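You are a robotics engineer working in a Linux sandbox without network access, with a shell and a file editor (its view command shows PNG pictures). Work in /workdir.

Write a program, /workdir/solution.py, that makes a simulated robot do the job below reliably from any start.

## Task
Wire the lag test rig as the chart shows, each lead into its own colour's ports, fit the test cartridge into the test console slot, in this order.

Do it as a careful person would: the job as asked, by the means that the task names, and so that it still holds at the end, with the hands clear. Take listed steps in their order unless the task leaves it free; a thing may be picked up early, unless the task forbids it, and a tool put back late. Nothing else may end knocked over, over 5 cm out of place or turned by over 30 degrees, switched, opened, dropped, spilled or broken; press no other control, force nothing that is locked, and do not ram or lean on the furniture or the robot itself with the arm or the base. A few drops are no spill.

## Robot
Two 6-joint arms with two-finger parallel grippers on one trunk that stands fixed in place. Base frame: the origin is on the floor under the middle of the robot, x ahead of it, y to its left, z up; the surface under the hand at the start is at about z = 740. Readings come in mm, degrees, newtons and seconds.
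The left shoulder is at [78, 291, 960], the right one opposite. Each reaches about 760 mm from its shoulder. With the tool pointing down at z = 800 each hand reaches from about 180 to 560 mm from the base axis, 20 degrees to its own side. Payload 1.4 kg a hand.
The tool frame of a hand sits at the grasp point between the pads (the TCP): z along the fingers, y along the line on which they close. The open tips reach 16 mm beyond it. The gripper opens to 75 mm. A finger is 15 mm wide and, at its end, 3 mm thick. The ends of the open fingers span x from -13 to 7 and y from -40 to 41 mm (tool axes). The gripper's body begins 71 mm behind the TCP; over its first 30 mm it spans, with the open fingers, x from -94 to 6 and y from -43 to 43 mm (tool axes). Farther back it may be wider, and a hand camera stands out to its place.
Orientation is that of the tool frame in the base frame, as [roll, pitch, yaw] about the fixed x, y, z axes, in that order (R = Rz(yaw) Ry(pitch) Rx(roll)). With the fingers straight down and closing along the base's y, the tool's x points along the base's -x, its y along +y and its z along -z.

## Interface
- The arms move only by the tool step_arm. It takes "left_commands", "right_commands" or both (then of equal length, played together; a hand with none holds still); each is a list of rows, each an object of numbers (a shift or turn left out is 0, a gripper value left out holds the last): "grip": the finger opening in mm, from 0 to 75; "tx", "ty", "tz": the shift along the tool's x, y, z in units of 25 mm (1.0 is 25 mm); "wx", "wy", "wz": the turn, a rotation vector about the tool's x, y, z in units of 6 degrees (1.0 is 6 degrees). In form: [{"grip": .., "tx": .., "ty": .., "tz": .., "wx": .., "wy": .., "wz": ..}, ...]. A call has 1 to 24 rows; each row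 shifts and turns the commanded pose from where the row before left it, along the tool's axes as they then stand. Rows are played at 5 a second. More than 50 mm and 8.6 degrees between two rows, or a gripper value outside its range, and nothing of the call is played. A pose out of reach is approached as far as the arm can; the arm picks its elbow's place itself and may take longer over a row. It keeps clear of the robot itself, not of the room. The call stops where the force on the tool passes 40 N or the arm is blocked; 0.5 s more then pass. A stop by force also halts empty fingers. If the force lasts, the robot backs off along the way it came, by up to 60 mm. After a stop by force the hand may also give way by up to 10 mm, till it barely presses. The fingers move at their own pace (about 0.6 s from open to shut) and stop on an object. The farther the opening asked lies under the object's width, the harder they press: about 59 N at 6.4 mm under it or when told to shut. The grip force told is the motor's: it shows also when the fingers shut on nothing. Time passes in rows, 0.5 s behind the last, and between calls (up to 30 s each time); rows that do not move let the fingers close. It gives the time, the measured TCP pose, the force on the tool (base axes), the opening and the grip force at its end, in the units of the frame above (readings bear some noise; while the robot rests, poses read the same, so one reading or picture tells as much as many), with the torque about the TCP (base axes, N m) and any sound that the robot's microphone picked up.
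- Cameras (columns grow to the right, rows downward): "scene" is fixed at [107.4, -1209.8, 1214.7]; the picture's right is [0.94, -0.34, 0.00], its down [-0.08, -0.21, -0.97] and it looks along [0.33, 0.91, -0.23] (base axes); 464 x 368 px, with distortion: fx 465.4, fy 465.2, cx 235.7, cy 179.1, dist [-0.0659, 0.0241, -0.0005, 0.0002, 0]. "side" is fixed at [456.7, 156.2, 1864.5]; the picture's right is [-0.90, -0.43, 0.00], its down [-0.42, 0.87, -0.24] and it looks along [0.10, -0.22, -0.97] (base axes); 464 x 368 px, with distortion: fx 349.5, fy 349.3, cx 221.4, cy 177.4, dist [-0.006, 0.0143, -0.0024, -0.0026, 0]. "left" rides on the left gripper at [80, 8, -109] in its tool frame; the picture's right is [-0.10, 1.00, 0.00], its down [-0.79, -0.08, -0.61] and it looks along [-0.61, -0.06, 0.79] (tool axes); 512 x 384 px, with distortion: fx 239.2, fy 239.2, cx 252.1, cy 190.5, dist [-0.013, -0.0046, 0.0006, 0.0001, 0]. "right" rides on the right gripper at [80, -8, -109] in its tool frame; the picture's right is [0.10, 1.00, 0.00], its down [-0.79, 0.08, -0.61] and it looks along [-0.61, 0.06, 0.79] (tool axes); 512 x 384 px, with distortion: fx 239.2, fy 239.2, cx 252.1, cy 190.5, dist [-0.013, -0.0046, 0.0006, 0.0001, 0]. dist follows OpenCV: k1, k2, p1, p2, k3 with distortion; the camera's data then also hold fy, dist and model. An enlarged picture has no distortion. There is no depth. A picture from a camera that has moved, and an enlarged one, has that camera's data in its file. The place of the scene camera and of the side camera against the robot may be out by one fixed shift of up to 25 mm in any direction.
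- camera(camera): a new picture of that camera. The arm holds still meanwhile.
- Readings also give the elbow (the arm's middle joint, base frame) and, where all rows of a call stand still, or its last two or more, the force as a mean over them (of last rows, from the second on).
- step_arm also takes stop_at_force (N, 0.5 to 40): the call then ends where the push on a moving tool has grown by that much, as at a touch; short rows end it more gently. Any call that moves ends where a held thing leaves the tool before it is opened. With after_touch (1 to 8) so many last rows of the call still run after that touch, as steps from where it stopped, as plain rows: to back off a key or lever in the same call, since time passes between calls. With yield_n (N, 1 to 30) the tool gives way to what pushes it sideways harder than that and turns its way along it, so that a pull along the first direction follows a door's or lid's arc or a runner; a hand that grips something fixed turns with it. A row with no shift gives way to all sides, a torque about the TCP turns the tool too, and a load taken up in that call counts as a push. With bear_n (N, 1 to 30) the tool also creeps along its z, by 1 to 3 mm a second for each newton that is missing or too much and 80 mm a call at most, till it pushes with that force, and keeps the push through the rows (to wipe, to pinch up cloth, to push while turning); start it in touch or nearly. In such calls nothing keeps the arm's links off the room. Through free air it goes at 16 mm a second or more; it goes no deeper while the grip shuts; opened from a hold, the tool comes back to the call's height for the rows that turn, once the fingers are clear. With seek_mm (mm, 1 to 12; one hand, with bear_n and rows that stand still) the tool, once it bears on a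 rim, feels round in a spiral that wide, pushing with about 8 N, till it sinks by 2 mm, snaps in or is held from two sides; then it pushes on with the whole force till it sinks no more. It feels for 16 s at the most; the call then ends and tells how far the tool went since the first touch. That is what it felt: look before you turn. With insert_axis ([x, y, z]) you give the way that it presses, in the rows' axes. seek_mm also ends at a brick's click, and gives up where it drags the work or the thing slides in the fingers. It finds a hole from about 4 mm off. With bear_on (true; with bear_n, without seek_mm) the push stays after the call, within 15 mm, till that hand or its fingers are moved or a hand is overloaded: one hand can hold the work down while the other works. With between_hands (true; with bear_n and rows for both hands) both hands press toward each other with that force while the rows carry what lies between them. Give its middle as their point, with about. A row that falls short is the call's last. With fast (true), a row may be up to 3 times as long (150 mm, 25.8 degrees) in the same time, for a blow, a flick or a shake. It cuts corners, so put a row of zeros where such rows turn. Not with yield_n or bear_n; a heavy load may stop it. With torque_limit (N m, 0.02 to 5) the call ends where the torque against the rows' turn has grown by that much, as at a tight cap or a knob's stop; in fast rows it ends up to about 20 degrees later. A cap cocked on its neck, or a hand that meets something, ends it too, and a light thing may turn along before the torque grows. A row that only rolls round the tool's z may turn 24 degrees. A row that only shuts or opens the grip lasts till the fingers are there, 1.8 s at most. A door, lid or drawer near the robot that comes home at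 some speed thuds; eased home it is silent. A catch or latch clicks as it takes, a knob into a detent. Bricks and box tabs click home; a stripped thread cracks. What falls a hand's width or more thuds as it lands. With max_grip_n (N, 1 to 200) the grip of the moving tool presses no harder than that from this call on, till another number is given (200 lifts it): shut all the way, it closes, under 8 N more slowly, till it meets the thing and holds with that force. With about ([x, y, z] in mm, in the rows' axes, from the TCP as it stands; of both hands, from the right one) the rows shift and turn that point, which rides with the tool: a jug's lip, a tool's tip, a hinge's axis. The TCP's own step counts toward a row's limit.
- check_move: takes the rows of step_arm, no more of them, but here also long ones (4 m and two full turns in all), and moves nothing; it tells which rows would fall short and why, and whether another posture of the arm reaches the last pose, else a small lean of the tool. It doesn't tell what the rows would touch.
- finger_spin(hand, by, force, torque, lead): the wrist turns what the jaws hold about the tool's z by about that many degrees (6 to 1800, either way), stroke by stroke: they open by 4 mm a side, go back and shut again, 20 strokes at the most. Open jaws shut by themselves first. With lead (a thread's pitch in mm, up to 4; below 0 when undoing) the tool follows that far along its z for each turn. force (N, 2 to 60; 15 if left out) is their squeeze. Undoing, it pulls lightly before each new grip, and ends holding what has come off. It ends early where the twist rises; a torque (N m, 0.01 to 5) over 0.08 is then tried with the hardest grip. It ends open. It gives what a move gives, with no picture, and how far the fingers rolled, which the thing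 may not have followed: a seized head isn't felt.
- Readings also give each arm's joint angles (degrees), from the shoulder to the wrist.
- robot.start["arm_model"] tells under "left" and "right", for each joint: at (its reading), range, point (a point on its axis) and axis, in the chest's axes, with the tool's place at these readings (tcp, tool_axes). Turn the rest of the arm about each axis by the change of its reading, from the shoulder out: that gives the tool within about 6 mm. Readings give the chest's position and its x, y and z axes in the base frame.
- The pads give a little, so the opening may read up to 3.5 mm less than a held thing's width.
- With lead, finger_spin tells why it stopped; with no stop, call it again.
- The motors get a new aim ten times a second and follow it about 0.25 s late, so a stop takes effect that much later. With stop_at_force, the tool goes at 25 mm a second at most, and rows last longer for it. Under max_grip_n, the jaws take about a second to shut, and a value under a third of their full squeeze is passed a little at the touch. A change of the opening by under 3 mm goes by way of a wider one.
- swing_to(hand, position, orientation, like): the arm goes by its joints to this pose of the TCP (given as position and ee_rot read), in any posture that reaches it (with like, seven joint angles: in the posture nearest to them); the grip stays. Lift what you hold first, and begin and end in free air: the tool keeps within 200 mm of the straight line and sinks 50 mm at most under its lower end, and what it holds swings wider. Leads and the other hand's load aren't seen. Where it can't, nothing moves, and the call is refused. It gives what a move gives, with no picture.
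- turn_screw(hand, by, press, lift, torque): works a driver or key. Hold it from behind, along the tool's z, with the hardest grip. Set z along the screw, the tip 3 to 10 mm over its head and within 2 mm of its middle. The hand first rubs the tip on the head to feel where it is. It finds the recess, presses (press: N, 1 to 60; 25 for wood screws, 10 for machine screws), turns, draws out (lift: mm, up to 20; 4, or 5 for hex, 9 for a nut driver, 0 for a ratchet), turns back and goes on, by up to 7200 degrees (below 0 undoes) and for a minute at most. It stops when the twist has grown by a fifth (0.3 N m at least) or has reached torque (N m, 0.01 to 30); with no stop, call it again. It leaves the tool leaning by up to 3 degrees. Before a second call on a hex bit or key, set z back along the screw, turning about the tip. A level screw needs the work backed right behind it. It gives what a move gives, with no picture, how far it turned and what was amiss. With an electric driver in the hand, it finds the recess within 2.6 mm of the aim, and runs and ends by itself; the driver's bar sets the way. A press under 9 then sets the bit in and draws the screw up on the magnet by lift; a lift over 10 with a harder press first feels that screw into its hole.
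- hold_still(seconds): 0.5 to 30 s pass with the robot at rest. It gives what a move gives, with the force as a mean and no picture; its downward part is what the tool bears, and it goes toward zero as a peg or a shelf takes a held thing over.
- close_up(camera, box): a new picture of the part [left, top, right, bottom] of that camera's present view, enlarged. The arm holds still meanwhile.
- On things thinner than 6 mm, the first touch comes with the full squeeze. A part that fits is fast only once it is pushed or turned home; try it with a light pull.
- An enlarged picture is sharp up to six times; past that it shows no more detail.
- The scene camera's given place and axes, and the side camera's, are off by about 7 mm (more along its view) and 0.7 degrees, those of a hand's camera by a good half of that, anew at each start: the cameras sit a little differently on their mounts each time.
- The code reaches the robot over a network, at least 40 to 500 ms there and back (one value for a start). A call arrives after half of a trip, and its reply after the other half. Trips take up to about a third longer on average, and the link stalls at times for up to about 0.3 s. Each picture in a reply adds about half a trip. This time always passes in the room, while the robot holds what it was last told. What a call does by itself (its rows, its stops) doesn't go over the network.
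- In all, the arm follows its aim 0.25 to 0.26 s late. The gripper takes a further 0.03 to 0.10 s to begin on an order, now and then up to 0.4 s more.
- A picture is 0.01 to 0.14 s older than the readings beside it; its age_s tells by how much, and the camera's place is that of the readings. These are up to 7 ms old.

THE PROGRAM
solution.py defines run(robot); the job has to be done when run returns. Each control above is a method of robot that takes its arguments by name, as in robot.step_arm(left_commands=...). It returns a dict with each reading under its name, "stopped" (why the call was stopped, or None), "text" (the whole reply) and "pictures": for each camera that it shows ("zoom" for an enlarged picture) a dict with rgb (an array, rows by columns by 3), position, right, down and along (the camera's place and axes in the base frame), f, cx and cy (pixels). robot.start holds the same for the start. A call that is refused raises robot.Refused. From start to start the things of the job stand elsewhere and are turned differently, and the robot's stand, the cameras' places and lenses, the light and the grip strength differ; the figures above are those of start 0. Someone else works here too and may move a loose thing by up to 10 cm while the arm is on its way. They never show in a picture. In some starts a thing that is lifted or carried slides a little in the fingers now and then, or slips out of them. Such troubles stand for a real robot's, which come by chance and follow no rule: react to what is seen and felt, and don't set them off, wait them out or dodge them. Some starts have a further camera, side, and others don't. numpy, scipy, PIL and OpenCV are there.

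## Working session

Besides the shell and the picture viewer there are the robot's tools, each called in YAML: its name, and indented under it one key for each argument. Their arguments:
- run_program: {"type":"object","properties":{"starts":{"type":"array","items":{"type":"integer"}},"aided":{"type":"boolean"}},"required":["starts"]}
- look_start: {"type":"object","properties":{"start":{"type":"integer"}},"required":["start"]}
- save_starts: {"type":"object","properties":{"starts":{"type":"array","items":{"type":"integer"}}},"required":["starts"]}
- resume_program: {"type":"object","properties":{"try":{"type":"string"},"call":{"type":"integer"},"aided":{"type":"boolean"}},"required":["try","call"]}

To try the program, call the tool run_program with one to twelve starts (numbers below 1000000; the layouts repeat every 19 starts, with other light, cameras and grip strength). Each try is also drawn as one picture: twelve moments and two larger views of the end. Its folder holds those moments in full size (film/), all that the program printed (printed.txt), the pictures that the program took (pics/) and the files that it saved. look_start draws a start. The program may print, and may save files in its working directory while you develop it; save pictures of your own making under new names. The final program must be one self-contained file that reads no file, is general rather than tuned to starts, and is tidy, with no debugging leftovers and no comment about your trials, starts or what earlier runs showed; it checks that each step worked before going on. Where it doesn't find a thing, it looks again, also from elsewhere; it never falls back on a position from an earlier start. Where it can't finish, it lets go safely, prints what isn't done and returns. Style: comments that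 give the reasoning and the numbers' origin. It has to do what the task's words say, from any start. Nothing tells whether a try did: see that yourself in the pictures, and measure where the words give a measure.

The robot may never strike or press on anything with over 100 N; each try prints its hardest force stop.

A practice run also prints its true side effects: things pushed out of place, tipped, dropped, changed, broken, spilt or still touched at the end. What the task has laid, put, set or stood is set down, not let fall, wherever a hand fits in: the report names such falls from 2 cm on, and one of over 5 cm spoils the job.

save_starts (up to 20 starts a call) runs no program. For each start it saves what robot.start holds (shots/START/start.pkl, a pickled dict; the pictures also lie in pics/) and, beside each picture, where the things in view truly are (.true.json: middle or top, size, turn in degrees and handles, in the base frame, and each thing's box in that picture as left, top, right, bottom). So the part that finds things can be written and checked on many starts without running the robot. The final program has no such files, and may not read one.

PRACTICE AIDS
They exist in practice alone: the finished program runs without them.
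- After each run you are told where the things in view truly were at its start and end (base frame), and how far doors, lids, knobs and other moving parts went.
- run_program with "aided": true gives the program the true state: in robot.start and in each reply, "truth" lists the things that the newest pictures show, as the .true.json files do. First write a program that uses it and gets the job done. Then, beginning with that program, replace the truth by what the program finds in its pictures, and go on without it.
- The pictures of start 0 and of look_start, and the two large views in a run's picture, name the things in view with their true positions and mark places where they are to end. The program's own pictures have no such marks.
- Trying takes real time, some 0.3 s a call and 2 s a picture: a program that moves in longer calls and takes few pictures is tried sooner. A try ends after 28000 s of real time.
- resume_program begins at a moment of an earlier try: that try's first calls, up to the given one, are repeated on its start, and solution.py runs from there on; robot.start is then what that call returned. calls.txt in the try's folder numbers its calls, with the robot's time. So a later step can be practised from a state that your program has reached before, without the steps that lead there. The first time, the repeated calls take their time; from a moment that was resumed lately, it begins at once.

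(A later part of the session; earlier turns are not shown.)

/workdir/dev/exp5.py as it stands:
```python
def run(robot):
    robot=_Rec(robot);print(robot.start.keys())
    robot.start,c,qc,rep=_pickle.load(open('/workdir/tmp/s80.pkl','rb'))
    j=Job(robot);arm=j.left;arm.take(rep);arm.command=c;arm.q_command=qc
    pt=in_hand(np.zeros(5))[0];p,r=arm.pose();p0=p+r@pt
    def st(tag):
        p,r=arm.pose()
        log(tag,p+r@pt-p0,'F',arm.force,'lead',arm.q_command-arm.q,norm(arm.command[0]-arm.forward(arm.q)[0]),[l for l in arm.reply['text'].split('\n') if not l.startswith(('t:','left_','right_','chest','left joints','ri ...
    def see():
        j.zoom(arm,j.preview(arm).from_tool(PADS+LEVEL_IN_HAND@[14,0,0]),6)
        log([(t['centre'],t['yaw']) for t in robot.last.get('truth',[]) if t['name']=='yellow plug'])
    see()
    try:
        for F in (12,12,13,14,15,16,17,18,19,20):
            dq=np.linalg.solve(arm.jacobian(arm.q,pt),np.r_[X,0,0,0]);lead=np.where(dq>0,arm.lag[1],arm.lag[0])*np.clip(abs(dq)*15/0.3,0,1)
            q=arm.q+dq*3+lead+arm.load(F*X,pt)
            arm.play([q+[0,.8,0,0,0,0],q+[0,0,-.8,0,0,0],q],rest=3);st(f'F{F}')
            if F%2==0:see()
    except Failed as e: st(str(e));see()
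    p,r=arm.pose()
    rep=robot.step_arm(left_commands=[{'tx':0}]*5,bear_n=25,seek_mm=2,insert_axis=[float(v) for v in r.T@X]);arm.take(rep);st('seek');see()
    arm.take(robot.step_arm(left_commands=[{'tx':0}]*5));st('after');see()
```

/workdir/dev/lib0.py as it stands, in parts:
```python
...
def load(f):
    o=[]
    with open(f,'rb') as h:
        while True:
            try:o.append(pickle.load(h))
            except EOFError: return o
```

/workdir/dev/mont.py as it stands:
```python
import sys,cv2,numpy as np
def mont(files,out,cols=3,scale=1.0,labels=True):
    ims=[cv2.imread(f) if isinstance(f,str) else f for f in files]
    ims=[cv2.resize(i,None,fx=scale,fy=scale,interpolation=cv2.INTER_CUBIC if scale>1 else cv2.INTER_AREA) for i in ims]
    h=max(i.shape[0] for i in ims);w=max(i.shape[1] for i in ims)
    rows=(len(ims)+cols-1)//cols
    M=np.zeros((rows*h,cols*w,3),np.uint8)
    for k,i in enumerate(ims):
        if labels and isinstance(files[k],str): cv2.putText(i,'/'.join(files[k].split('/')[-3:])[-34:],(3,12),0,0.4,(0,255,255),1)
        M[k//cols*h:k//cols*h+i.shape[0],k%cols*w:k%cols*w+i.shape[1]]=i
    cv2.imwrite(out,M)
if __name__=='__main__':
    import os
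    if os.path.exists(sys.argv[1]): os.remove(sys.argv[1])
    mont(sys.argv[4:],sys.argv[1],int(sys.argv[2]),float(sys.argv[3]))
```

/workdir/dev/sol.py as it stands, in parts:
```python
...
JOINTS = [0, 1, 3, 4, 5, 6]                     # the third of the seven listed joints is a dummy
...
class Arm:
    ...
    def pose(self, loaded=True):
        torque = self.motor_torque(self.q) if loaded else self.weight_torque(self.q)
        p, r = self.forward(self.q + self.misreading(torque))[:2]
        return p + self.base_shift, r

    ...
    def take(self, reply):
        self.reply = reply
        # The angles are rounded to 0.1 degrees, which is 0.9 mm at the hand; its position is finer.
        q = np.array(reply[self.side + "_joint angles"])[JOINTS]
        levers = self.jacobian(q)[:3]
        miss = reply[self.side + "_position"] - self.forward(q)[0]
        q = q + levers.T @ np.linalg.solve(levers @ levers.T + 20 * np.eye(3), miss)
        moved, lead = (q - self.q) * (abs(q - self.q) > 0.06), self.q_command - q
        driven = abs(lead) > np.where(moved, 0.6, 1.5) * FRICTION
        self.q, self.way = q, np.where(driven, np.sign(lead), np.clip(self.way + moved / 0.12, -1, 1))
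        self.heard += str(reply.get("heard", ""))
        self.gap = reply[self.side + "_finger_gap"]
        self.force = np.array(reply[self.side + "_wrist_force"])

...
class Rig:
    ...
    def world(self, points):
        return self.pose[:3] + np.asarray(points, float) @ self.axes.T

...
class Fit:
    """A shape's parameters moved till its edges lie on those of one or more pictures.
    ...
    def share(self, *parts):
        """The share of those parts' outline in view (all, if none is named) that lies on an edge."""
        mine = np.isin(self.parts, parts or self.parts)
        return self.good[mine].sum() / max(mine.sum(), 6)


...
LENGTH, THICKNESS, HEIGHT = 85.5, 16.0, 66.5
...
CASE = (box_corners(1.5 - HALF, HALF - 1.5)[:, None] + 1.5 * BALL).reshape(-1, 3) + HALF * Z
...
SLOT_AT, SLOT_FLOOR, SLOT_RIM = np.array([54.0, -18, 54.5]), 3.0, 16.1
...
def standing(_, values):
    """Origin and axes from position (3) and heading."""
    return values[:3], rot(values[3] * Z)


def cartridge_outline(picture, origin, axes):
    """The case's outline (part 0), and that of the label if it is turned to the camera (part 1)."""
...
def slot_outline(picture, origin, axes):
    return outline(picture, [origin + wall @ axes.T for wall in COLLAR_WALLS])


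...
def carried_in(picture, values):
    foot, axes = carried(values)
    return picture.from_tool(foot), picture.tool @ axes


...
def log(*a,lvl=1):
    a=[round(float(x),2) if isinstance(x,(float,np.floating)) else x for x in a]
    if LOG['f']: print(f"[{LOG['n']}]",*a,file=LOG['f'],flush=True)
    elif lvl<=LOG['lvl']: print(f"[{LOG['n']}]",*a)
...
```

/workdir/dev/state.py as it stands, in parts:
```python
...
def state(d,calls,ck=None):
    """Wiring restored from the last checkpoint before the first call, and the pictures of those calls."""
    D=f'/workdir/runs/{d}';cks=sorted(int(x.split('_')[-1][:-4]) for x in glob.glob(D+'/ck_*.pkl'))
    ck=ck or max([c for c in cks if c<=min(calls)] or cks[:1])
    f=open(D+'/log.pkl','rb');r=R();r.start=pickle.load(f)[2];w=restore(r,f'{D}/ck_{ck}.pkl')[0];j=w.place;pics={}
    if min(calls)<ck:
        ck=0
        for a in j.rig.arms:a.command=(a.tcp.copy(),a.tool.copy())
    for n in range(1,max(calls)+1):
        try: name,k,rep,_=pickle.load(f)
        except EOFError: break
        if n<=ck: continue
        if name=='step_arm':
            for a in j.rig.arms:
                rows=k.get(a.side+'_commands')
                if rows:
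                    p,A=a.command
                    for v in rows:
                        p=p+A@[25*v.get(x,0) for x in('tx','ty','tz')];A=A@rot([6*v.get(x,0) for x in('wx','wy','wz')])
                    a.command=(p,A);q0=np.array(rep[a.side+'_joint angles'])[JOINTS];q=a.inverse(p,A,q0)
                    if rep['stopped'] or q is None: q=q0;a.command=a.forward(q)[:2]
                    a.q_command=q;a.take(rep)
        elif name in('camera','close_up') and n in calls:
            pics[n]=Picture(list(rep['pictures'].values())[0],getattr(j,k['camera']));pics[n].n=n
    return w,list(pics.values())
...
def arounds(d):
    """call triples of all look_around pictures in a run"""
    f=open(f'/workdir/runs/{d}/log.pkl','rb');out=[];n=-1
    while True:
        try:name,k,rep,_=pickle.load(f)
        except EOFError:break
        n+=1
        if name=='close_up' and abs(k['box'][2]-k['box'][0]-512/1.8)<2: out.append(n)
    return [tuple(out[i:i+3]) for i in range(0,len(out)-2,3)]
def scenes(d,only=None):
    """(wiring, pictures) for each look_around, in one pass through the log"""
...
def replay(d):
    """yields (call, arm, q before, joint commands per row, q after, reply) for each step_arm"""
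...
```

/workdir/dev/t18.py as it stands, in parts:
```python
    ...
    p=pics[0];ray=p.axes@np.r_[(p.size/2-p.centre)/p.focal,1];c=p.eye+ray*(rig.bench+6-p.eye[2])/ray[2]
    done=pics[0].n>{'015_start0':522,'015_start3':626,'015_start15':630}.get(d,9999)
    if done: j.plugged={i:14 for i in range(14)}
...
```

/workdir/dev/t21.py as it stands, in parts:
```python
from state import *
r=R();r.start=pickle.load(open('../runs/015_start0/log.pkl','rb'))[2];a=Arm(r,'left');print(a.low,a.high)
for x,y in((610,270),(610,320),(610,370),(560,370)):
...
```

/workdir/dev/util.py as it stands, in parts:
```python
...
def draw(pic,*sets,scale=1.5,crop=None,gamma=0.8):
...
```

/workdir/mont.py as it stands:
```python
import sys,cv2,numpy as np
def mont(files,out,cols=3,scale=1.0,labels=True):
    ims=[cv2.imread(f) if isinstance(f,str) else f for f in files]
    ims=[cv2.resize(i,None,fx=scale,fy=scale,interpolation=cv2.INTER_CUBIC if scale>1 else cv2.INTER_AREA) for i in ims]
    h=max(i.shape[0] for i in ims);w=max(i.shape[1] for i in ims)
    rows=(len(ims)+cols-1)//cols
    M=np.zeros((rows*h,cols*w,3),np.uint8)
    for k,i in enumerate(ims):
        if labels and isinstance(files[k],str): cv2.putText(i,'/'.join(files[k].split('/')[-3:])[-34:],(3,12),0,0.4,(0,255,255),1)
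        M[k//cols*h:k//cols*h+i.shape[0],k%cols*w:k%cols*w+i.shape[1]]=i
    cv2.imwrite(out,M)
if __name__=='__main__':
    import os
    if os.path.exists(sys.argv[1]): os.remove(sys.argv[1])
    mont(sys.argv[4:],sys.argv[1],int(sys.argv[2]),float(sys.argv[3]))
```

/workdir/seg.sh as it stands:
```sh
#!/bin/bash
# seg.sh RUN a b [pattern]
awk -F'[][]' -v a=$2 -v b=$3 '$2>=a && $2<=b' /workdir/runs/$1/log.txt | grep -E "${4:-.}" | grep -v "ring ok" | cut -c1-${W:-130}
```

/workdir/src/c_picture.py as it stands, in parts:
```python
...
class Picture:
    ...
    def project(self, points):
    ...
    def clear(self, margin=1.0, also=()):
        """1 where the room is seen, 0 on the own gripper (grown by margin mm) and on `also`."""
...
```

```bash
cd /workdir/dev && cat util.py; cat > t22.py <<'E'
from state import *
ims=[]
for d,ns,holds in(('016_start1',(49,),[[ 1.22,0.02,0.51,0.6,2.68,-0.08]]),('016_start2',(55,73,91,108),[[2.43,-0.08,0.45,-0.97,1.7,0.13],[2.8,0.2,2.75,-0.73,3.33,-0.09],[2.81,0.11,0.29,-0.36,2.21,-0.09],[2.36,-0.25,0.7,-0.29,1.68,0.15]]),('016_start5',(53,66),[[-4.89,0.3,-2.27,0.03,3.28,-0.06],[-5.21,0.25,-1.36,-0.16,3.16,0.01]])):
    f,pics=state(d,ns);rig=f.rig
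    for p,h in zip(pics,holds):
        p.gap=THICKNESS
        foot,seen=carried_in(p,np.array(h))
        s=np.r_[rig.world(SLOT_AT),rig.pose[3]+90]
        fit=Fit([(p,p.clear(.7,[foot+CASE@seen.T]))],standing,slot_outline,s,[2,2,1,1],2.5)
        print(d,p.n,fit.values-s,fit.share(),fit.doubt)
        o,a=standing(None,fit.values)
        im=draw(p,p.project(slot_outline(p,o,a)[0]),p.project(cartridge_outline(p,foot,seen)[0]),gamma=.6,scale=1);ims.append(im)
mont(ims[:2]+ims[-2:],'/workdir/tmp/a.png',2,1)
E
python3 t22.py
```

```text
import sys; sys.path.insert(0,'/workdir/dev')
from sol import *
from scipy.spatial import cKDTree
import sol,pickle,glob
from lib0 import load
from mont import mont
def draw(pic,*sets,scale=1.5,crop=None,gamma=0.8):
    im=(255*(pic.rgb/255)**gamma).astype(np.uint8)[...,::-1];o=np.zeros(2)
    if crop is not None:
        c,s=crop;o=np.clip(np.array(c)-s/2,0,np.maximum(pic.size-s,0)).astype(int);im=im[o[1]:o[1]+s,o[0]:o[0]+s]
    im=cv2.resize(im,None,fx=scale,fy=scale,interpolation=cv2.INTER_CUBIC)
    for pts,col in zip(sets,[(255,0,255),(0,255,0),(255,255,0),(0,0,255)]):
        for u in (np.array(pts).reshape(-1,2)-o+.5)*scale-.5:
            u=np.round(u).astype(int)
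            if 0<=u[0]<im.shape[1] and 0<=u[1]<im.shape[0]: im[u[1],u[0]]=col;im[u[1],u[0]-1]=col
    return im
016_start1 49 [-1.66  0.61 -0.76  0.52] 0.6885245901639344 [0.26 0.19 0.79 0.43]
016_start2 55 [ 0.87 -0.19  0.02 -0.07] 0.3230769230769231 [0.32 0.27 0.92 0.55]
016_start2 73 [ 0.77 -0.23 -0.04 -0.12] 0.38596491228070173 [0.25 0.25 0.94 0.4 ]
016_start2 91 [ 0.81 -0.36 -0.2   0.02] 0.43575418994413406 [0.24 0.26 0.86 0.4 ]
016_start2 108 [-0.54  0.33  0.03  0.08] 0.3769230769230769 [0.28 0.27 0.88 0.42]
016_start5 53 [-1.37 -0.05  0.49  0.05] 0.8560606060606061 [0.14 0.2  0.64 0.23]
016_start5 66 [-0.93  0.23  0.77  0.03] 0.7485714285714286 [0.08 0.21 0.64 0.15]
```

View /workdir/tmp/a.png

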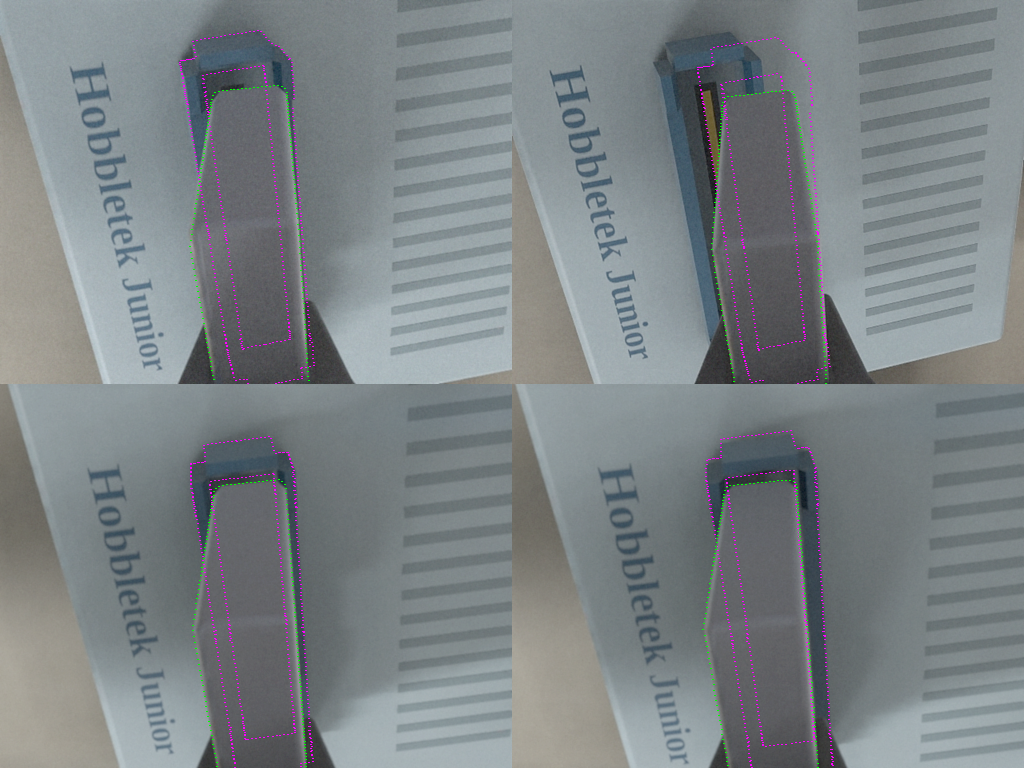

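```bash
cd /workdir && for r in runs/016_*; do echo $r; grep -E "first|survey|fingers|errors|rough" $r/log.txt | cut -c1-200; done; cat runs/016_start2/printed.txt | tail -30 | cut -c1-200; ls runs/016_start2; python3 - <<'E'
import json,glob
for s in (1,2,5):
    for f in glob.glob(f'/workdir/shots/{s}/**/*left.true.json',recursive=True)[:1]:
        d=json.load(open(f));print(s,str(d)[:600])
E
```

```text
runs/016_start1
[3]   rough [6, 9, 2, 0, 4, 7, 8, 5, 11]
[3] first left [0, 1, 2, 3, 4, 5, 6, 7, 8, 9] [552.24 342.67 735.85   1.27]
[5]   rough [6, 9, 2, 0, 7, 8, 5]
[5] survey left [0, 1, 2, 4, 5, 6, 7, 8, 9] [558.77 340.34 737.32   0.25]
[7]   rough [6, 9, 2, 4, 7, 8, 5, 11]
[7] survey left [2, 3, 4, 5, 6, 7, 8, 9, 10, 11, 12, 13] [558.   340.68 736.91   0.37]
[9]   rough [6, 9, 2, 0, 7, 8, 5, 11]
[9] survey left [0, 1, 2, 5, 6, 7, 8, 9] [557.98 340.51 736.87   0.27]
[11]   rough [6, 2, 0, 4, 5]
[11] survey left [0, 1, 2, 3, 4, 5, 6] [558.38 340.27 737.07   0.26]
[13]   rough [6, 0, 2, 4, 7, 5, 8]
[13] survey left [0, 1, 2, 3, 4, 5, 6] [558.72 340.1  736.9    0.19]
[15]   rough []
[15] survey left [0, 1, 2, 3, 4, 5] [558.94 339.73 736.75   0.14]
[17] fingers [-1.    1.17  1.13  0.44] 0.97
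[17] errors [-0.    0.09 -0.09 -1.47  0.46 -2.51 -1.88 -1.99  1.3  -0.54 -0.21 -0.39 -0.01  0.    0.03] [558.17 338.69 736.95   0.08]
runs/016_start2
[3]   rough [6, 9, 2, 0, 4, 7, 5, 8, 11]
[3] first left [0, 1, 2, 3, 4, 5, 6, 7, 8, 9] [561.65 340.52 735.32  -1.17]
[5]   rough [6, 9, 2, 0, 7, 4, 8, 5]
[5] survey left [0, 1, 2, 4, 5, 6, 7, 8, 9] [559.54 344.87 737.78   0.05]
[7]   rough [6, 9, 2, 4, 7, 5, 8, 11]
[7] survey left [2, 3, 4, 5, 6, 7, 8, 9, 10, 11, 12, 13] [557.51 343.92 736.68  -0.02]
[9]   rough [6, 9, 2, 0, 7, 8, 5, 11]
[9] survey left [0, 1, 2, 5, 6, 7, 8, 9] [558.16 343.33 736.67  -0.21]
[11]   rough [6, 2, 0, 4, 5]
[11] survey left [0, 1, 2, 3, 4, 5, 6] [558.3  343.45 736.81  -0.19]
[13]   rough [6, 0, 2, 4, 5, 8]
[13] survey left [0, 1, 2, 3, 4, 5, 6, 7] [558.57 343.75 736.47  -0.17]
[15]   rough []
[15] survey left [0, 1, 2, 3, 4, 5] [558.68 343.62 736.36  -0.18]
[17] fingers [-1.26  0.91  0.44 -0.12] 0.97
[17] errors [-0.    0.25  0.24 -3.89 -0.56  1.85  2.13 -2.66  0.91 -0.27 -0.52 -0.04 -0.01 -0.    0.44] [557.97 342.8  736.22  -0.23]
runs/016_start5
[3]   rough [6, 9, 2, 0, 4, 7, 8, 5, 11]
[3] first left [0, 1, 2, 3, 4, 5, 6, 7, 8, 9, 10, 11] [512.17 385.03 737.75   0.29]
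[5]   rough [6, 9, 2, 0, 7, 8, 5]
[5] survey left [1, 2, 4, 5, 6, 7, 8, 9] [506.99 386.56 736.22   0.69]
[7]   rough [6, 9, 2, 4, 7, 5, 8, 11]
[7] survey left [2, 3, 4, 5, 6, 7, 8, 9, 10, 11, 12, 13] [505.92 386.45 735.43   0.08]
[9]   rough [6, 2, 0, 7, 8, 5]
[9] survey left [0, 1, 2, 5, 6, 7, 8, 9] [505.79 386.12 735.66  -0.07]
[11]   rough [6, 2, 0, 4, 5]
[11] survey left [0, 1, 2, 3, 4, 5, 6] [504.52 386.54 735.12  -0.06]
[13]   rough [6, 0, 2, 4, 5, 8]
[13] survey left [0, 1, 2, 3, 4, 5, 6, 7] [504.65 386.5  735.07  -0.04]
[15]   rough []
[15] survey left [0, 1, 2, 3, 4, 5] [504.39 386.58 734.96  -0.01]
[17] fingers [ 0.79  1.    1.49 -0.07] 0.87
[17] errors [ 0.    0.56 -0.19  2.56  0.45 -1.05  3.41  0.28 -4.62  0.11 -0.16 -0.08  0.07 -0.02  0.59] [505.46 385.43 735.95  -0.07]
Traceback (most recent call last):
  File "solution.py", line 2031, in run
    try: _run(_Rec(robot))
         ~~~~^^^^^^^^^^^^^
  File "solution.py", line 2054, in _run
    place.find_cartridge();fit.take();ckpt(fit,None);fit.enter();fit.press_home();place.park(place.left)
                                                     ~~~~~~~~~^^
  File "solution.py", line 1959, in enter
    raise Failed("the cartridge does not enter the slot")
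<run_path>.Failed: the cartridge does not enter the slot
calls.txt
ck_52.pkl
film
film.png
log.pkl
log.txt
pics
printed.txt
solution.py
1 {'time_s': 0.0, 'things': [{'name': 'yellow lead', 'centre': [363.0, 225.0, 743.0], 'corners': [[295.0, 255.0, 742.0], [289.0, 225.0, 742.0], [445.0, 184.0, 746.0], [454.0, 229.0, 746.0]], 'top_z': 746.0, 'box': [240, 27, 284, 150]}, {'name': 'yellow plug', 'centre': [478.0, 224.0, 746.0], 'size': [12.0, 12.0, 52.0], 'yaw': -102.0, 'tilt': 90, 'foot_top_z': [740.0, 752.0], 'box': [264, 149, 272, 176]}, {'name': 'yellow plug', 'centre': [468.0, 179.0, 746.0], 'size': [12.0, 12.0, 52.0], 'yaw': -102.0, 'tilt': 90, 'foot_top_z': [740.0, 752.0], 'box': [237, 148, 244, 174]}, {'name': 'white lead',
2 {'time_s': 0.0, 'things': [{'name': 'yellow lead', 'centre': [367.0, 194.0, 743.0], 'corners': [[455.0, 217.0, 746.0], [294.0, 209.0, 742.0], [294.0, 178.0, 742.0], [455.0, 171.0, 746.0]], 'top_z': 746.0, 'box': [250, 71, 284, 165]}, {'name': 'yellow plug', 'centre': [479.0, 217.0, 746.0], 'size': [12.0, 12.0, 52.0], 'yaw': -90.0, 'tilt': 90, 'foot_top_z': [740.0, 752.0], 'box': [278, 163, 284, 184]}, {'name': 'yellow plug', 'centre': [479.0, 171.0, 746.0], 'size': [12.0, 12.0, 52.0], 'yaw': -90.0, 'tilt': 90, 'foot_top_z': [740.0, 752.0], 'box': [255, 164, 261, 185]}, {'name': 'white lead', '
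5 {'time_s': 0.0, 'things': [{'name': 'yellow lead', 'centre': [334.0, 267.0, 743.0], 'corners': [[264.0, 293.0, 742.0], [259.0, 262.0, 742.0], [417.0, 232.0, 746.0], [424.0, 277.0, 746.0]], 'top_z': 746.0, 'box': [255, 29, 293, 142]}, {'name': 'yellow plug', 'centre': [448.0, 274.0, 746.0], 'size': [12.0, 12.0, 52.0], 'yaw': -98.0, 'tilt': 90, 'foot_top_z': [740.0, 752.0], 'box': [277, 141, 285, 166]}, {'name': 'yellow plug', 'centre': [441.0, 228.0, 746.0], 'size': [12.0, 12.0, 52.0], 'yaw': -98.0, 'tilt': 90, 'foot_top_z': [740.0, 752.0], 'box': [252, 141, 259, 166]}, {'name': 'white lead', '
```

```bash
cd /workdir/dev && cat > t23.py <<'E'
from state import *
ims=[]
for d,ns in(('016_start1',(49,)),('016_start2',(55,64,73))):
    f,pics=state(d,ns);rig=f.rig
    for p in pics:
        s=np.r_[rig.world(SLOT_AT),rig.pose[3]+90]
        o,a=standing(None,s)
        edge=rig.world([[0,y,54.5] for y in range(-100,50)])
        print(d,p.n,p.q,p.true_q-p.q,p.tcp,p.eye,p.arm.q_command)
        im=draw(p,p.project(slot_outline(p,o,a)[0]),p.project(edge),gamma=.6,scale=1);ims.append(im)
mont(ims,'/workdir/tmp/a.png',2,1)
E
python3 t23.py; cd ..; ./seg.sh 016_start2 52 66; sed -n 50,60p runs/016_start2/calls.txt | cut -c1-200
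```

```text
016_start1 49 [  1.54  63.71  32.04  75.57  89.15 -86.08] [-0.17  0.45  0.09 -1.4   0.45 -2.58] [600.76 328.26 871.65] [588.87 407.59 978.62] [  1.94  66.06  29.16  76.39  89.14 -85.55]
016_start2 55 [  2.04  66.87  27.13  78.47  91.11 -90.26] [ 0.17  0.65  0.32 -3.77 -0.72  1.78] [602.62 332.68 868.06] [589.26 414.65 976.14] [  1.17  66.17  29.18  76.68  88.64 -90.35]
016_start2 64 [  2.18  62.23  37.58  71.74  90.85 -90.63] [ 0.17  0.64  0.32 -3.78 -0.48  1.93] [600.31 331.33 862.81] [585.7  413.44 970.62] [  1.17  66.17  29.18  76.68  88.64 -90.35]
016_start2 73 [  1.58  65.34  29.13  76.78  89.24 -90.95] [ 0.17  0.65  0.37 -3.82 -0.46  1.78] [605.58 332.43 872.14] [590.78 417.32 977.75] [  1.17  66.17  29.18  76.68  88.64 -90.35]
[52] carried [ 1.37  0.11 -0.34 -0.75 -0.18  0.01] 0.79 [0.45 0.2  0.7  0.14 0.57 0.31]
[52] CKPT
[52] enter 10 -90
[55] carried [ 2.43 -0.08  0.45 -0.97  1.7   0.13] 0.92 [0.3  0.22 0.59 0.12 0.41 0.31]
[55] slot [-0.84 -0.6   0.38 -0.14] 0.25 [0.15 0.28 0.53 0.12]
[55]   settle [ 0.22 -0.91 -0.23] [-1.78 -0.61 -0.16]
[56]    nudge [ 0.    0.   -0.    0.   -0.24 -0.37] [ 0.05 -0.6   2.65 -0.58 -0.31 -0.34] [-0.08  0.32 -1.17  0.15  0.01  0.  ]
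[56]   settle [ 5.46 -0.46  1.14] [-1.8  -2.2   0.11]
[57]    nudge [ 0.   -0.77  0.   -1.13  0.    0.  ] [ 0.02 -0.97  1.74 -2.27 -0.01  0.01] [-0.08  0.32 -2.    1.05  0.01  0.  ]
[57]   settle [1.22 0.06 0.88] [-1.73 -0.73  0.11]
[58]    nudge [ 0.   -0.65  0.    0.    0.    0.  ] [ 0.   -0.38  1.19 -0.23 -0.   -0.  ] [-0.08  0.32 -2.    1.05  0.01  0.  ]
[58]   settle [ 3.55 -0.07  1.24] [-1.75 -1.32  0.12]
[59]    nudge [ 0.   -0.87  0.   -0.54  0.    0.  ] [ 0.   -1.02  1.71 -0.77  0.    0.01] [-0.08  0.32 -2.    1.05  0.01  0.  ]
[59]   settle [ 4.56 -0.09  1.06] [-1.75 -1.26  0.12]
[60]    nudge [ 0.   -0.71  0.   -0.91  0.    0.  ] [ 0.06 -1.63  2.47 -1.72  0.02 -0.  ] [-0.08  0.94 -2.    1.63  0.01  0.  ]
[60]   settle [3.36 0.46 0.33] [-1.73 -0.26  0.16]
[61]    nudge [ 0.    0.    0.   -0.94  0.17  0.  ] [-0.05  0.02  0.01 -0.7  -0.02 -0.  ] [-0.08  0.94 -2.    1.62  0.01  0.  ]
[61]   settle [0.82 0.2  0.22] [-1.68  0.45  0.11]
[63] lowered [-1.47  0.45  2.44]
[65] wiggled [-4.43  0.15 -1.  ] [ 1.56  0.35 -0.3 ] 
50 83.3 s step_arm
51 85.0 s step_arm
52 85.1 s close_up
53 90.2 s step_arm
54 92.9 s step_arm
55 93.1 s close_up
56 94.3 s step_arm
57 95.5 s step_arm
58 96.7 s step_arm
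59 98.0 s step_arm
60 99.0 s step_arm
```

View /workdir/tmp/a.png

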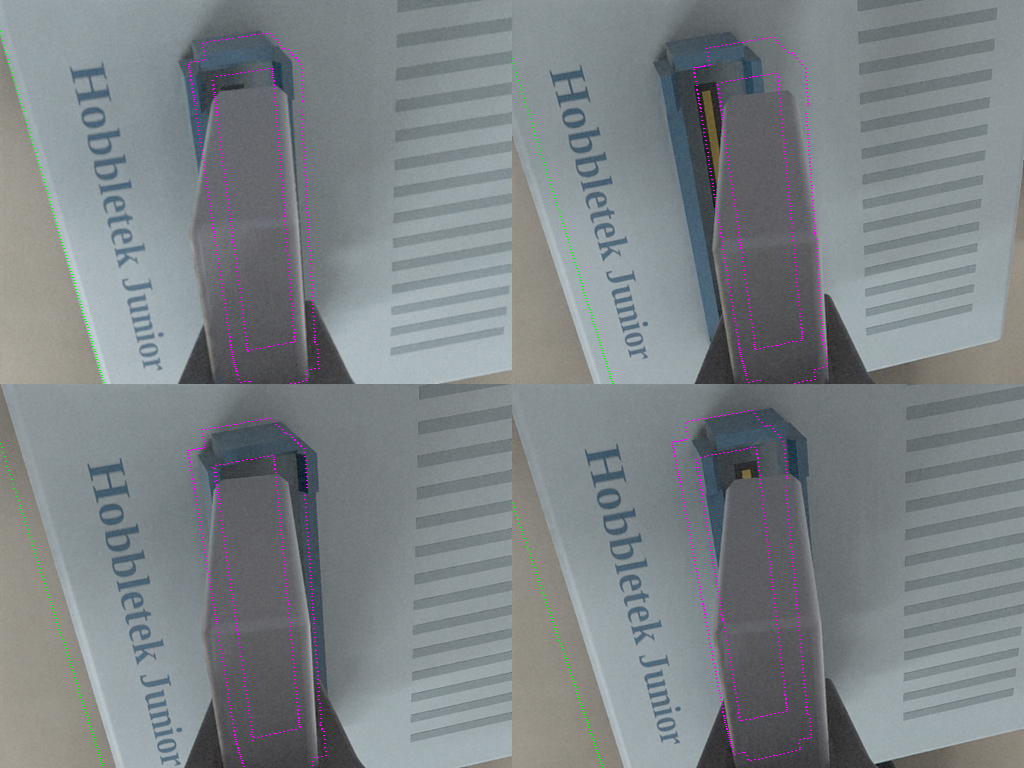

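```bash
cd /workdir/dev && cat > t24.py <<'E'
from state import *
import sys
d=sys.argv[1];a,b=int(sys.argv[2]),int(sys.argv[3])
cm={n:qs for n,arm,q0,qs,q,rep in replay(d) if a<=n<=b}
f=open(f'/workdir/runs/{d}/log.pkl','rb');pickle.load(f)
for n in range(1,b+1):
    name,k,rep,_=pickle.load(f)
    if n>=a:
        s='left' if 'left_commands' in k or k.get('camera')=='left' else 'right'
        g=lambda x:np.array(rep.get(s+x,[0]*7))
        print(n,name[:4],rep.get('t'),g('_joint angles')[JOINTS],'cmd',cm[n][-1] if n in cm else [p.get('age_s') for p in rep['pictures'].values()],g('_wrist_force'),rep['stopped'] or '', rep['text'][:70].replace('\n',' ') if 0 else '')
E
python3 t24.py 016_start2 52 75
```

```text
52 clos None [0 0 0 0 0 0] cmd [0.033] [0 0 0 0 0 0 0]  
53 step 90.2 [  2.6  45.4  64.1  62.5  90.9 -90.5] cmd [  2.11  46.68  62.88  62.87  90.57 -90.02] [-11.1   0.   -2.2]  
54 step 92.9 [  2.1  67.   26.5  78.7  91.1 -90.2] cmd [  1.78  66.56  28.37  77.29  91.73 -89.69] [ 7.3 -1.   1.6]  
55 clos None [0 0 0 0 0 0] cmd [0.019] [0 0 0 0 0 0 0]  
56 step 94.3 [  2.1  66.3  29.8  77.9  90.8 -90.6] cmd [  1.96  66.89  28.11  78.29  90.89 -90.63] [-2.9 -0.7 -0.8]  
57 step 95.5 [  2.1  65.3  31.5  75.6  90.8 -90.6] cmd [  2.    65.82  28.61  76.91  90.82 -90.6 ] [ 1.4 -0.2 -1.5]  
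58 step 96.7 [  2.1  64.9  32.7  75.4  90.8 -90.6] cmd [  2.03  64.97  29.52  76.67  90.81 -90.6 ] [-4.6  0.  -2. ]  
59 step 98.0 [  2.1  63.9  34.4  74.6  90.8 -90.6] cmd [  2.03  64.37  30.71  75.91  90.81 -90.6 ] [ 2.9 -0.7 -0.4]  
60 step 99.0 [  2.2  62.3  36.9  72.9  90.8 -90.6] cmd [  2.03  63.51  32.42  74.77  90.81 -90.59] [ 7.  -0.9  0.2]  
61 step 100.1 [  2.1  62.3  36.9  72.2  90.8 -90.6] cmd [  2.09  63.21  34.89  73.59  91.   -90.6 ] [6.4 0.1 0. ]  
62 clos None [0 0 0 0 0 0] cmd [0.018] [0 0 0 0 0 0 0]  
63 step 102.2 [  2.2  62.3  37.4  71.9  90.8 -90.6] cmd [  2.04  62.08  36.94  71.8   90.9  -90.61] [ 2.5 -0.1 -0.2]  
64 clos None [0 0 0 0 0 0] cmd [0.017] [0 0 0 0 0 0 0]  
65 step 106.1 [  2.2  62.3  38.1  71.9  90.6 -90.7] cmd [  2.11  64.5   37.95  72.38  90.18 -90.53] [-6.  -0.8  3.6]  
66 clos None [0 0 0 0 0 0] cmd [0.028] [0 0 0 0 0 0 0]  
67 step 110.0 [  2.   62.2  38.3  71.8  90.2 -91. ] cmd [  2.07  64.72  38.39  72.42  89.98 -90.67] [-4.   0.3  4.5]  
68 clos None [0 0 0 0 0 0] cmd [0.022] [0 0 0 0 0 0 0]  
69 step 114.0 [  1.9  62.2  38.3  72.   89.6 -91.5] cmd [  1.93  64.57  38.7   72.33  89.54 -90.95] [-4.6  0.6  5.2]  
70 clos None [0 0 0 0 0 0] cmd [0.03] [0 0 0 0 0 0 0]  
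71 step 115.3 [  1.8  62.7  37.3  72.5  89.6 -91.5] cmd [  1.81  62.94  37.1   72.39  89.58 -91.52] [-6.2  0.1 -0.5]  
72 step 116.9 [  1.6  65.3  29.1  76.8  89.3 -90.9] cmd [  1.17  66.17  29.18  76.69  88.64 -90.35] [-1.  -0.6  1.4]  
73 clos None [0 0 0 0 0 0] cmd [0.032] [0 0 0 0 0 0 0]  
74 step 118.3 [  1.6  66.6  29.2  77.   89.4 -92.2] cmd [  1.48  66.7   28.29  76.92  89.22 -92.21] [ 0.2 -1.1  1.9]  
75 step 119.4 [  1.7  66.   29.9  76.   89.6 -90.5] cmd [  1.52  66.63  28.37  76.48  89.62 -90.73] [ 5.6 -0.4  0.9]  
```

```bash
cd /workdir/dev && python3 - <<'E'
from state import *
f=open(f'/workdir/runs/016_start2/log.pkl','rb');pickle.load(f)
for n in range(1,76):
    name,k,rep,_=pickle.load(f)
    if n in (54,57): print(rep['text'][:1500]); 
    if n in (54,56,57): print(np.array([[r.get(x,0) for x in 'tx ty tz wx wy wz'.split()] for r in k['left_commands']]))
    if n>=53 and name=='step_arm' and n<65: print(n,rep['chest position'],rep['left_position'],rep['left_ee_rot'],rep['left_elbow'])
    if n in (55,62,64): print(n,list(rep['pictures'].values())[0]['position'], k)
E
```

```text
53 [0.0, 0.0, 960.0] [553.9, 324.6, 882.4] [172.1, -1.0, 87.1] [268.0, 291.1, 1145.0]
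t: 92.9
left_position: [605.4, 327.6, 871.2]
left_ee_rot: [172.1, -1.1, 87.8]
left_wrist_force: [7.3, -1.0, 1.6]
left_mean force: [-2.44, -0.6, -0.19]
left_wrist_torque: [-0.05, 0.12, -0.02]
left_finger_gap: 15.3
left_grip_force: 55.6
left_joint angles: [2.1, 67.0, 0.0, 26.5, 78.7, 91.1, -90.2]
left_elbow: [323.0, 290.0, 1063.0]
right_position: [279.2, -281.9, 981.4]
right_ee_rot: [179.9, 5.8, 179.2]
right_wrist_force: [2.1, -0.3, 0.8]
right_mean force: [1.6, 0.28, 0.63]
right_wrist_torque: [0.06, 0.03, -0.05]
right_finger_gap: 75.1
right_grip_force: 0.1
right_joint angles: [4.0, -7.1, 0.0, 110.2, 71.1, 90.4, 4.8]
right_elbow: [47.0, -300.7, 1222.0]
left joints allow a turn about the tool's z of: [20.0, 0.0]
chest position: [0.0, 0.0, 960.0]
chest axes: [[1.0, 0.0, 0.0], [0.0, 1.0, 0.0], [0.0, 0.0, 1.0]]
[[ 0.13  0.13  0.03  0.13  0.16  0.02]
 [ 0.02  0.25  0.11  0.02  0.01 -0.02]
 [ 0.02  0.25  0.11  0.02  0.01 -0.02]
 [ 0.02  0.24  0.11  0.03  0.01 -0.02]
 [ 0.02  0.23  0.1   0.04  0.01 -0.02]
 [ 0.02  0.2   0.1   0.06  0.01 -0.02]
 [ 0.02  0.12  0.1   0.14  0.01 -0.02]
 [-0.01  0.47 -0.01 -0.47 -0.01 -0.  ]
 [ 0.    0.    0.    0.    0.    0.  ]
 [ 0.    0.    0.    0.    0.    0.  ]]
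54 [0.0, 0.0, 960.0] [605.4, 327.6, 871.2] [172.1, -1.1, 87.8] [323.0, 290.0, 1063.0]
55 [600.8 405.7 980.5] {'camera': 'left', 'box': [166, 65, 337, 193]}
[[-0.35 -0.09  0.14  0.17 -0.41  0.43]
 [ 0.18 -0.05 -0.05  0.01  0.26 -0.24]]
56 [0.0, 0.0, 960.0] [598.8, 326.7, 861.9] [174.0, -0.8, 87.4] [320.9, 289.9, 1065.9]
t: 95.5
left_position: [603.5, 326.2, 863.3]
left_ee_rot: [172.5, -0.9, 87.4]
left_wrist_force: [1.4, -0.2, -1.5]
left_wrist_torque: [-0.01, 0.05, 0.05]
left_finger_gap: 15.3
left_grip_force: 55.9
left_joint angles: [2.1, 65.3, 0.0, 31.5, 75.6, 90.8, -90.6]
left_elbow: [319.9, 289.9, 1070.0]
right_position: [279.2, -281.9, 981.4]
right_ee_rot: [179.9, 5.8, 179.2]
right_wrist_force: [1.5, 0.4, 1.1]
right_wrist_torque: [0.06, 0.02, 0.01]
right_finger_gap: 75.1
right_grip_force: 0.0
right_joint angles: [4.0, -7.1, 0.0, 110.2, 71.1, 90.4, 4.8]
right_elbow: [47.0, -300.7, 1222.0]
left joints allow a turn about the tool's z of: [20.0, 0.0]
chest position: [0.0, 0.0, 960.0]
chest axes: [[1.0, 0.0, 0.0], [0.0, 1.0, 0.0], [0.0, 0.0, 1.0]]
[[ 0.01  0.96 -1.48 -1.25  0.   -0.02]
 [-0.02 -0.85  1.09  0.93 -0.01  0.01]]
57 [0.0, 0.0, 960.0] [603.5, 326.2, 863.3] [172.5, -0.9, 87.4] [319.9, 289.9, 1070.0]
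58 [0.0, 0.0, 960.0] [600.9, 326.3, 861.0] [173.0, -0.9, 87.4] [319.0, 289.8, 1071.9]
59 [0.0, 0.0, 960.0] [599.3, 326.3, 862.3] [173.0, -0.9, 87.4] [316.9, 289.8, 1076.0]
60 [0.0, 0.0, 960.0] [600.0, 325.9, 865.8] [172.1, -0.9, 87.4] [314.0, 290.2, 1083.0]
61 [0.0, 0.0, 960.0] [602.8, 326.1, 865.9] [171.4, -0.9, 87.4] [314.2, 291.0, 1083.1]
62 [598.  405.1 976.4] {'camera': 'left', 'box': [166, 65, 336, 193]}
63 [0.0, 0.0, 960.0] [602.3, 325.7, 863.5] [171.6, -0.9, 87.3] [314.1, 289.8, 1083.2]
64 [597.8 404.2 974.4] {'camera': 'left', 'box': [166, 65, 336, 193]}
```

```bash
cd /workdir/dev && cat > t25.py <<'E'
from state import *
for d,a,b,h in(('016_start1',47,62,[ 1.22,0.02,0.51,0.6,2.68,-0.08]),('016_start2',53,135,[2.43,-0.08,0.45,-0.97,1.7,0.13]),('016_start5',51,74,[-4.89,0.3,-2.27,0.03,3.28,-0.06])):
    f,pics=state(d,range(a,b));rig=f.rig
    for p in pics:
        p.gap=THICKNESS
        foot,seen=carried_in(p,np.array(h))
        s=np.r_[rig.world(SLOT_AT),rig.pose[3]+90];cl=p.clear(.7,[foot+CASE@seen.T])
        fit=max((Fit([(p,cl)],standing,slot_outline,s+[x,0,0,0],[2,2,1,1],2.5) for x in (-12,-8,-4,0,4,8)),key=Fit.share)
        print(d,p.n,fit.values-s,round(fit.share(),2),p.q,(foot-fit.values[:3]))
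E
python3 t25.py
```

```text
016_start1 49 [-1.77  0.63 -0.74  0.34] 0.69 [  1.54  63.71  32.04  75.57  89.15 -86.08] [-0.17  0.61 27.92]
016_start1 56 [-1.73  1.24 -0.73  0.17] 0.76 [  1.5   63.42  33.77  73.98  88.92 -87.04] [ 1.26 -0.45 22.74]
016_start1 58 [-2.77 -1.31 -0.04 -0.03] 0.72 [  1.41  63.2   34.4   72.53  88.9  -87.06] [ 6.81  2.57 21.02]
016_start1 60 [-2.13 -0.74 -0.93 -0.3 ] 0.9 [  1.36  63.77  35.89  72.01  88.93 -86.66] [ 0.76  0.48 10.56]
016_start2 55 [-8.91  0.43  0.18 -0.23] 0.63 [  2.04  66.87  27.13  78.47  91.11 -90.26] [ 8.25 -0.12 23.81]
016_start2 62 [ 1.98 -0.2  -0.14 -0.06] 0.73 [  2.08  62.32  36.93  72.13  90.79 -90.63] [-3.31 -0.16 20.87]
016_start2 64 [ 2.41 -0.08 -0.13 -0.08] 0.79 [  2.18  62.23  37.58  71.74  90.85 -90.63] [-4.59  0.09 19.03]
016_start2 66 [2.02 0.   0.31 0.01] 0.8 [  2.14  62.36  38.04  71.83  90.63 -90.76] [-6.87 -0.28 14.93]
016_start2 68 [ 1.58 -1.18  0.41 -0.1 ] 0.84 [  2.    62.2   38.35  71.75  90.17 -91.04] [-6.89 -0.6  14.64]
016_start2 70 [ 1.55 -2.05  0.85 -0.39] 0.9 [  1.88  62.19  38.45  71.91  89.57 -91.52] [-7.8  -0.79 13.3 ]
016_start2 73 [ 5.19 -0.21  0.07 -0.  ] 0.54 [  1.58  65.34  29.13  76.78  89.24 -90.95] [-1.87 -1.2  28.42]
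016_start2 80 [ 4.97 -0.72  0.21 -0.14] 0.76 [  1.73  65.76  30.32  75.63  89.57 -90.85] [-2.67 -0.46 18.14]
016_start2 82 [ 3.16 -0.2  -0.09 -0.19] 0.76 [  1.71  64.29  34.16  73.13  89.6  -90.9 ] [-2.15 -0.69 13.87]
016_start2 84 [ 2.85  0.6  -0.11 -0.01] 0.72 [  1.68  64.15  34.63  72.85  88.89 -91.05] [-1.67 -3.04 14.17]
016_start2 86 [ 3.24  0.34 -0.95  0.86] 0.64 [  1.63  64.12  34.78  72.18  87.78 -91.26] [ 0.72 -7.4  14.5 ]
016_start2 88 [ 2.33  1.21 -0.91 -0.02] 0.65 [  1.63  63.76  35.68  70.82  85.92 -91.81] [  5.65 -15.89  13.84]
016_start2 91 [ 5.21 -0.32  0.01 -0.08] 0.62 [  0.85  65.97  29.33  76.17  87.01 -91.26] [-1.3  -3.43 20.83]
016_start2 97 [ 5.03  1.4   0.05 -0.03] 0.77 [  1.08  65.68  29.8   76.38  87.89 -91.19] [-4.09 -0.05 19.91]
016_start2 99 [ 3.29  1.51 -0.06 -0.01] 0.83 [  1.02  64.27  33.5   74.39  87.94 -91.21] [-5.73  0.22 15.67]
016_start2 101 [2.31 1.54 0.21 0.14] 0.84 [  0.98  63.77  34.66  74.25  87.87 -91.28] [-7.59  0.34 15.48]
016_start2 103 [ 2.44  1.76 -0.09  0.11] 0.71 [  0.94  63.52  35.47  72.9   86.82 -92.06] [-2.98 -4.16 14.99]
016_start2 105 [ 2.93  1.28 -1.09  0.37] 0.69 [  0.9   63.41  36.24  71.51  85.29 -92.87] [ 0.69 -9.42 13.88]
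016_start2 108 [-8.52 -0.27  0.1  -0.3 ] 0.72 [  1.18  68.33  24.38  80.31  88.68 -90.6 ] [ 6.12  3.1  20.23]
016_start2 114 [ 6.88  0.28 -0.17  0.  ] 0.72 [  1.16  66.88  26.58  78.97  87.59 -91.75] [-7.65 -1.39 23.31]
016_start2 116 [4.77 0.51 0.05 0.01] 0.77 [  1.15  64.4   32.74  75.3   87.8  -91.76] [-7.79 -0.65 18.77]
016_start2 118 [3.22 2.4  0.28 0.06] 0.78 [  1.09  63.74  34.18  75.05  87.11 -91.82] [-9.79 -3.67 17.35]
016_start2 120 [3.36 1.76 0.04 0.26] 0.69 [  1.07  63.61  34.53  74.54  86.17 -92.16] [-8.1  -7.3  17.24]
016_start2 122 [2.66 0.63 1.   0.48] 0.75 [  1.07  63.5   35.03  74.27  84.95 -92.88] [ -7.69 -10.89  14.67]
016_start2 125 [ 6.39 -0.75  0.12 -0.05] 0.8 [  1.42  66.49  26.71  78.94  89.31 -90.77] [-6.65  3.63 27.94]
016_start2 132 [ 6.88  0.09 -0.53  0.43] 0.69 [  1.39  66.79  26.13  78.46  88.24 -91.57] [-2.44 -0.59 29.19]
016_start2 134 [ 3.27  0.74  0.05 -0.04] 0.87 [  1.44  63.21  35.94  73.05  88.59 -91.56] [-6.87  0.23 15.51]
016_start5 53 [-1.37 -0.05  0.49  0.05] 0.86 [ -5.02  48.19  58.55  66.04  85.6  -93.93] [ 1.32  3.21 26.93]
016_start5 55 [-0.6  -0.21  0.85 -0.14] 0.74 [ -5.13  48.99  58.5   66.09  84.92 -93.67] [-1.28  0.14 19.91]
016_start5 57 [-0.67  0.52  0.39 -0.08] 0.66 [ -5.11  49.02  59.26  65.49  85.03 -93.63] [-2.44 -0.71 16.94]
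016_start5 59 [-1.14  0.75  0.28  0.11] 0.77 [ -5.07  48.78  59.93  65.02  85.39 -93.76] [-2.6   0.34 16.38]
016_start5 61 [-1.27  2.28  0.47  0.25] 0.72 [ -5.05  48.75  60.03  64.92  85.55 -93.73] [-2.66  0.4  16.06]
016_start5 63 [-1.7   1.92  0.49  0.14] 0.86 [ -5.1   48.86  60.88  63.59  85.13 -94.46] [ 0.5 -0.3 11.3]
016_start5 66 [-0.93  0.24  0.79  0.04] 0.76 [ -4.77  48.57  59.59  64.95  85.63 -93.85] [-0.18 -0.13 17.76]
016_start5 69 [-1.02 -0.31  0.54 -0.01] 0.78 [ -4.8   48.31  59.63  64.87  85.57 -93.36] [ 0.41  0.48 20.02]
016_start5 71 [-0.87  0.22  0.85  0.03] 0.83 [ -4.87  48.43  61.15  63.28  85.54 -93.39] [-0.04  0.4  13.33]
016_start5 73 [-0.89  0.72  0.68  0.13] 0.86 [ -4.87  48.61  62.33  61.91  85.35 -93.78] [ 0.51 -0.15  7.  ]
```

```bash
cd /workdir/dev && cat > t26.py <<'E'
from state import *
rows=[]
for d in ('015_start0','015_start9','015_start3','015_start15'):
    R_=[]
    for w,col,pics in scenes(d):
        for p in pics:
            R_.append(p.q[2])
    R_=np.array(R_);print(d,len(R_),np.percentile(R_,[0,5,10,25,50]),(R_<40).sum())
    q=np.array([q for n,a,q0,qs,q,rep in replay(d)]);print('  all moves',np.percentile(q[:,2],[0,2,5,10,25,50]))
E
time python3 t26.py
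```

```text
015_start0 96 [34.77 43.45 45.9  55.77 86.02] 4
  all moves [30.31 41.86 50.49 59.25 76.71 93.79]
015_start9 72 [43.42 51.85 57.08 65.32 91.27] 0
  all moves [43.61 59.98 64.46 71.08 81.9  94.61]
015_start3 108 [30.95 35.61 47.   64.85 88.3 ] 9
  all moves [30.82 44.73 52.55 68.6  82.44 94.53]
015_start15 84 [20.01 33.44 51.12 64.14 82.92] 5
  all moves [19.58 50.96 56.91 68.29 81.98 96.4 ]
real	0m12.639s
user	0m11.968s
sys	0m0.431s
```

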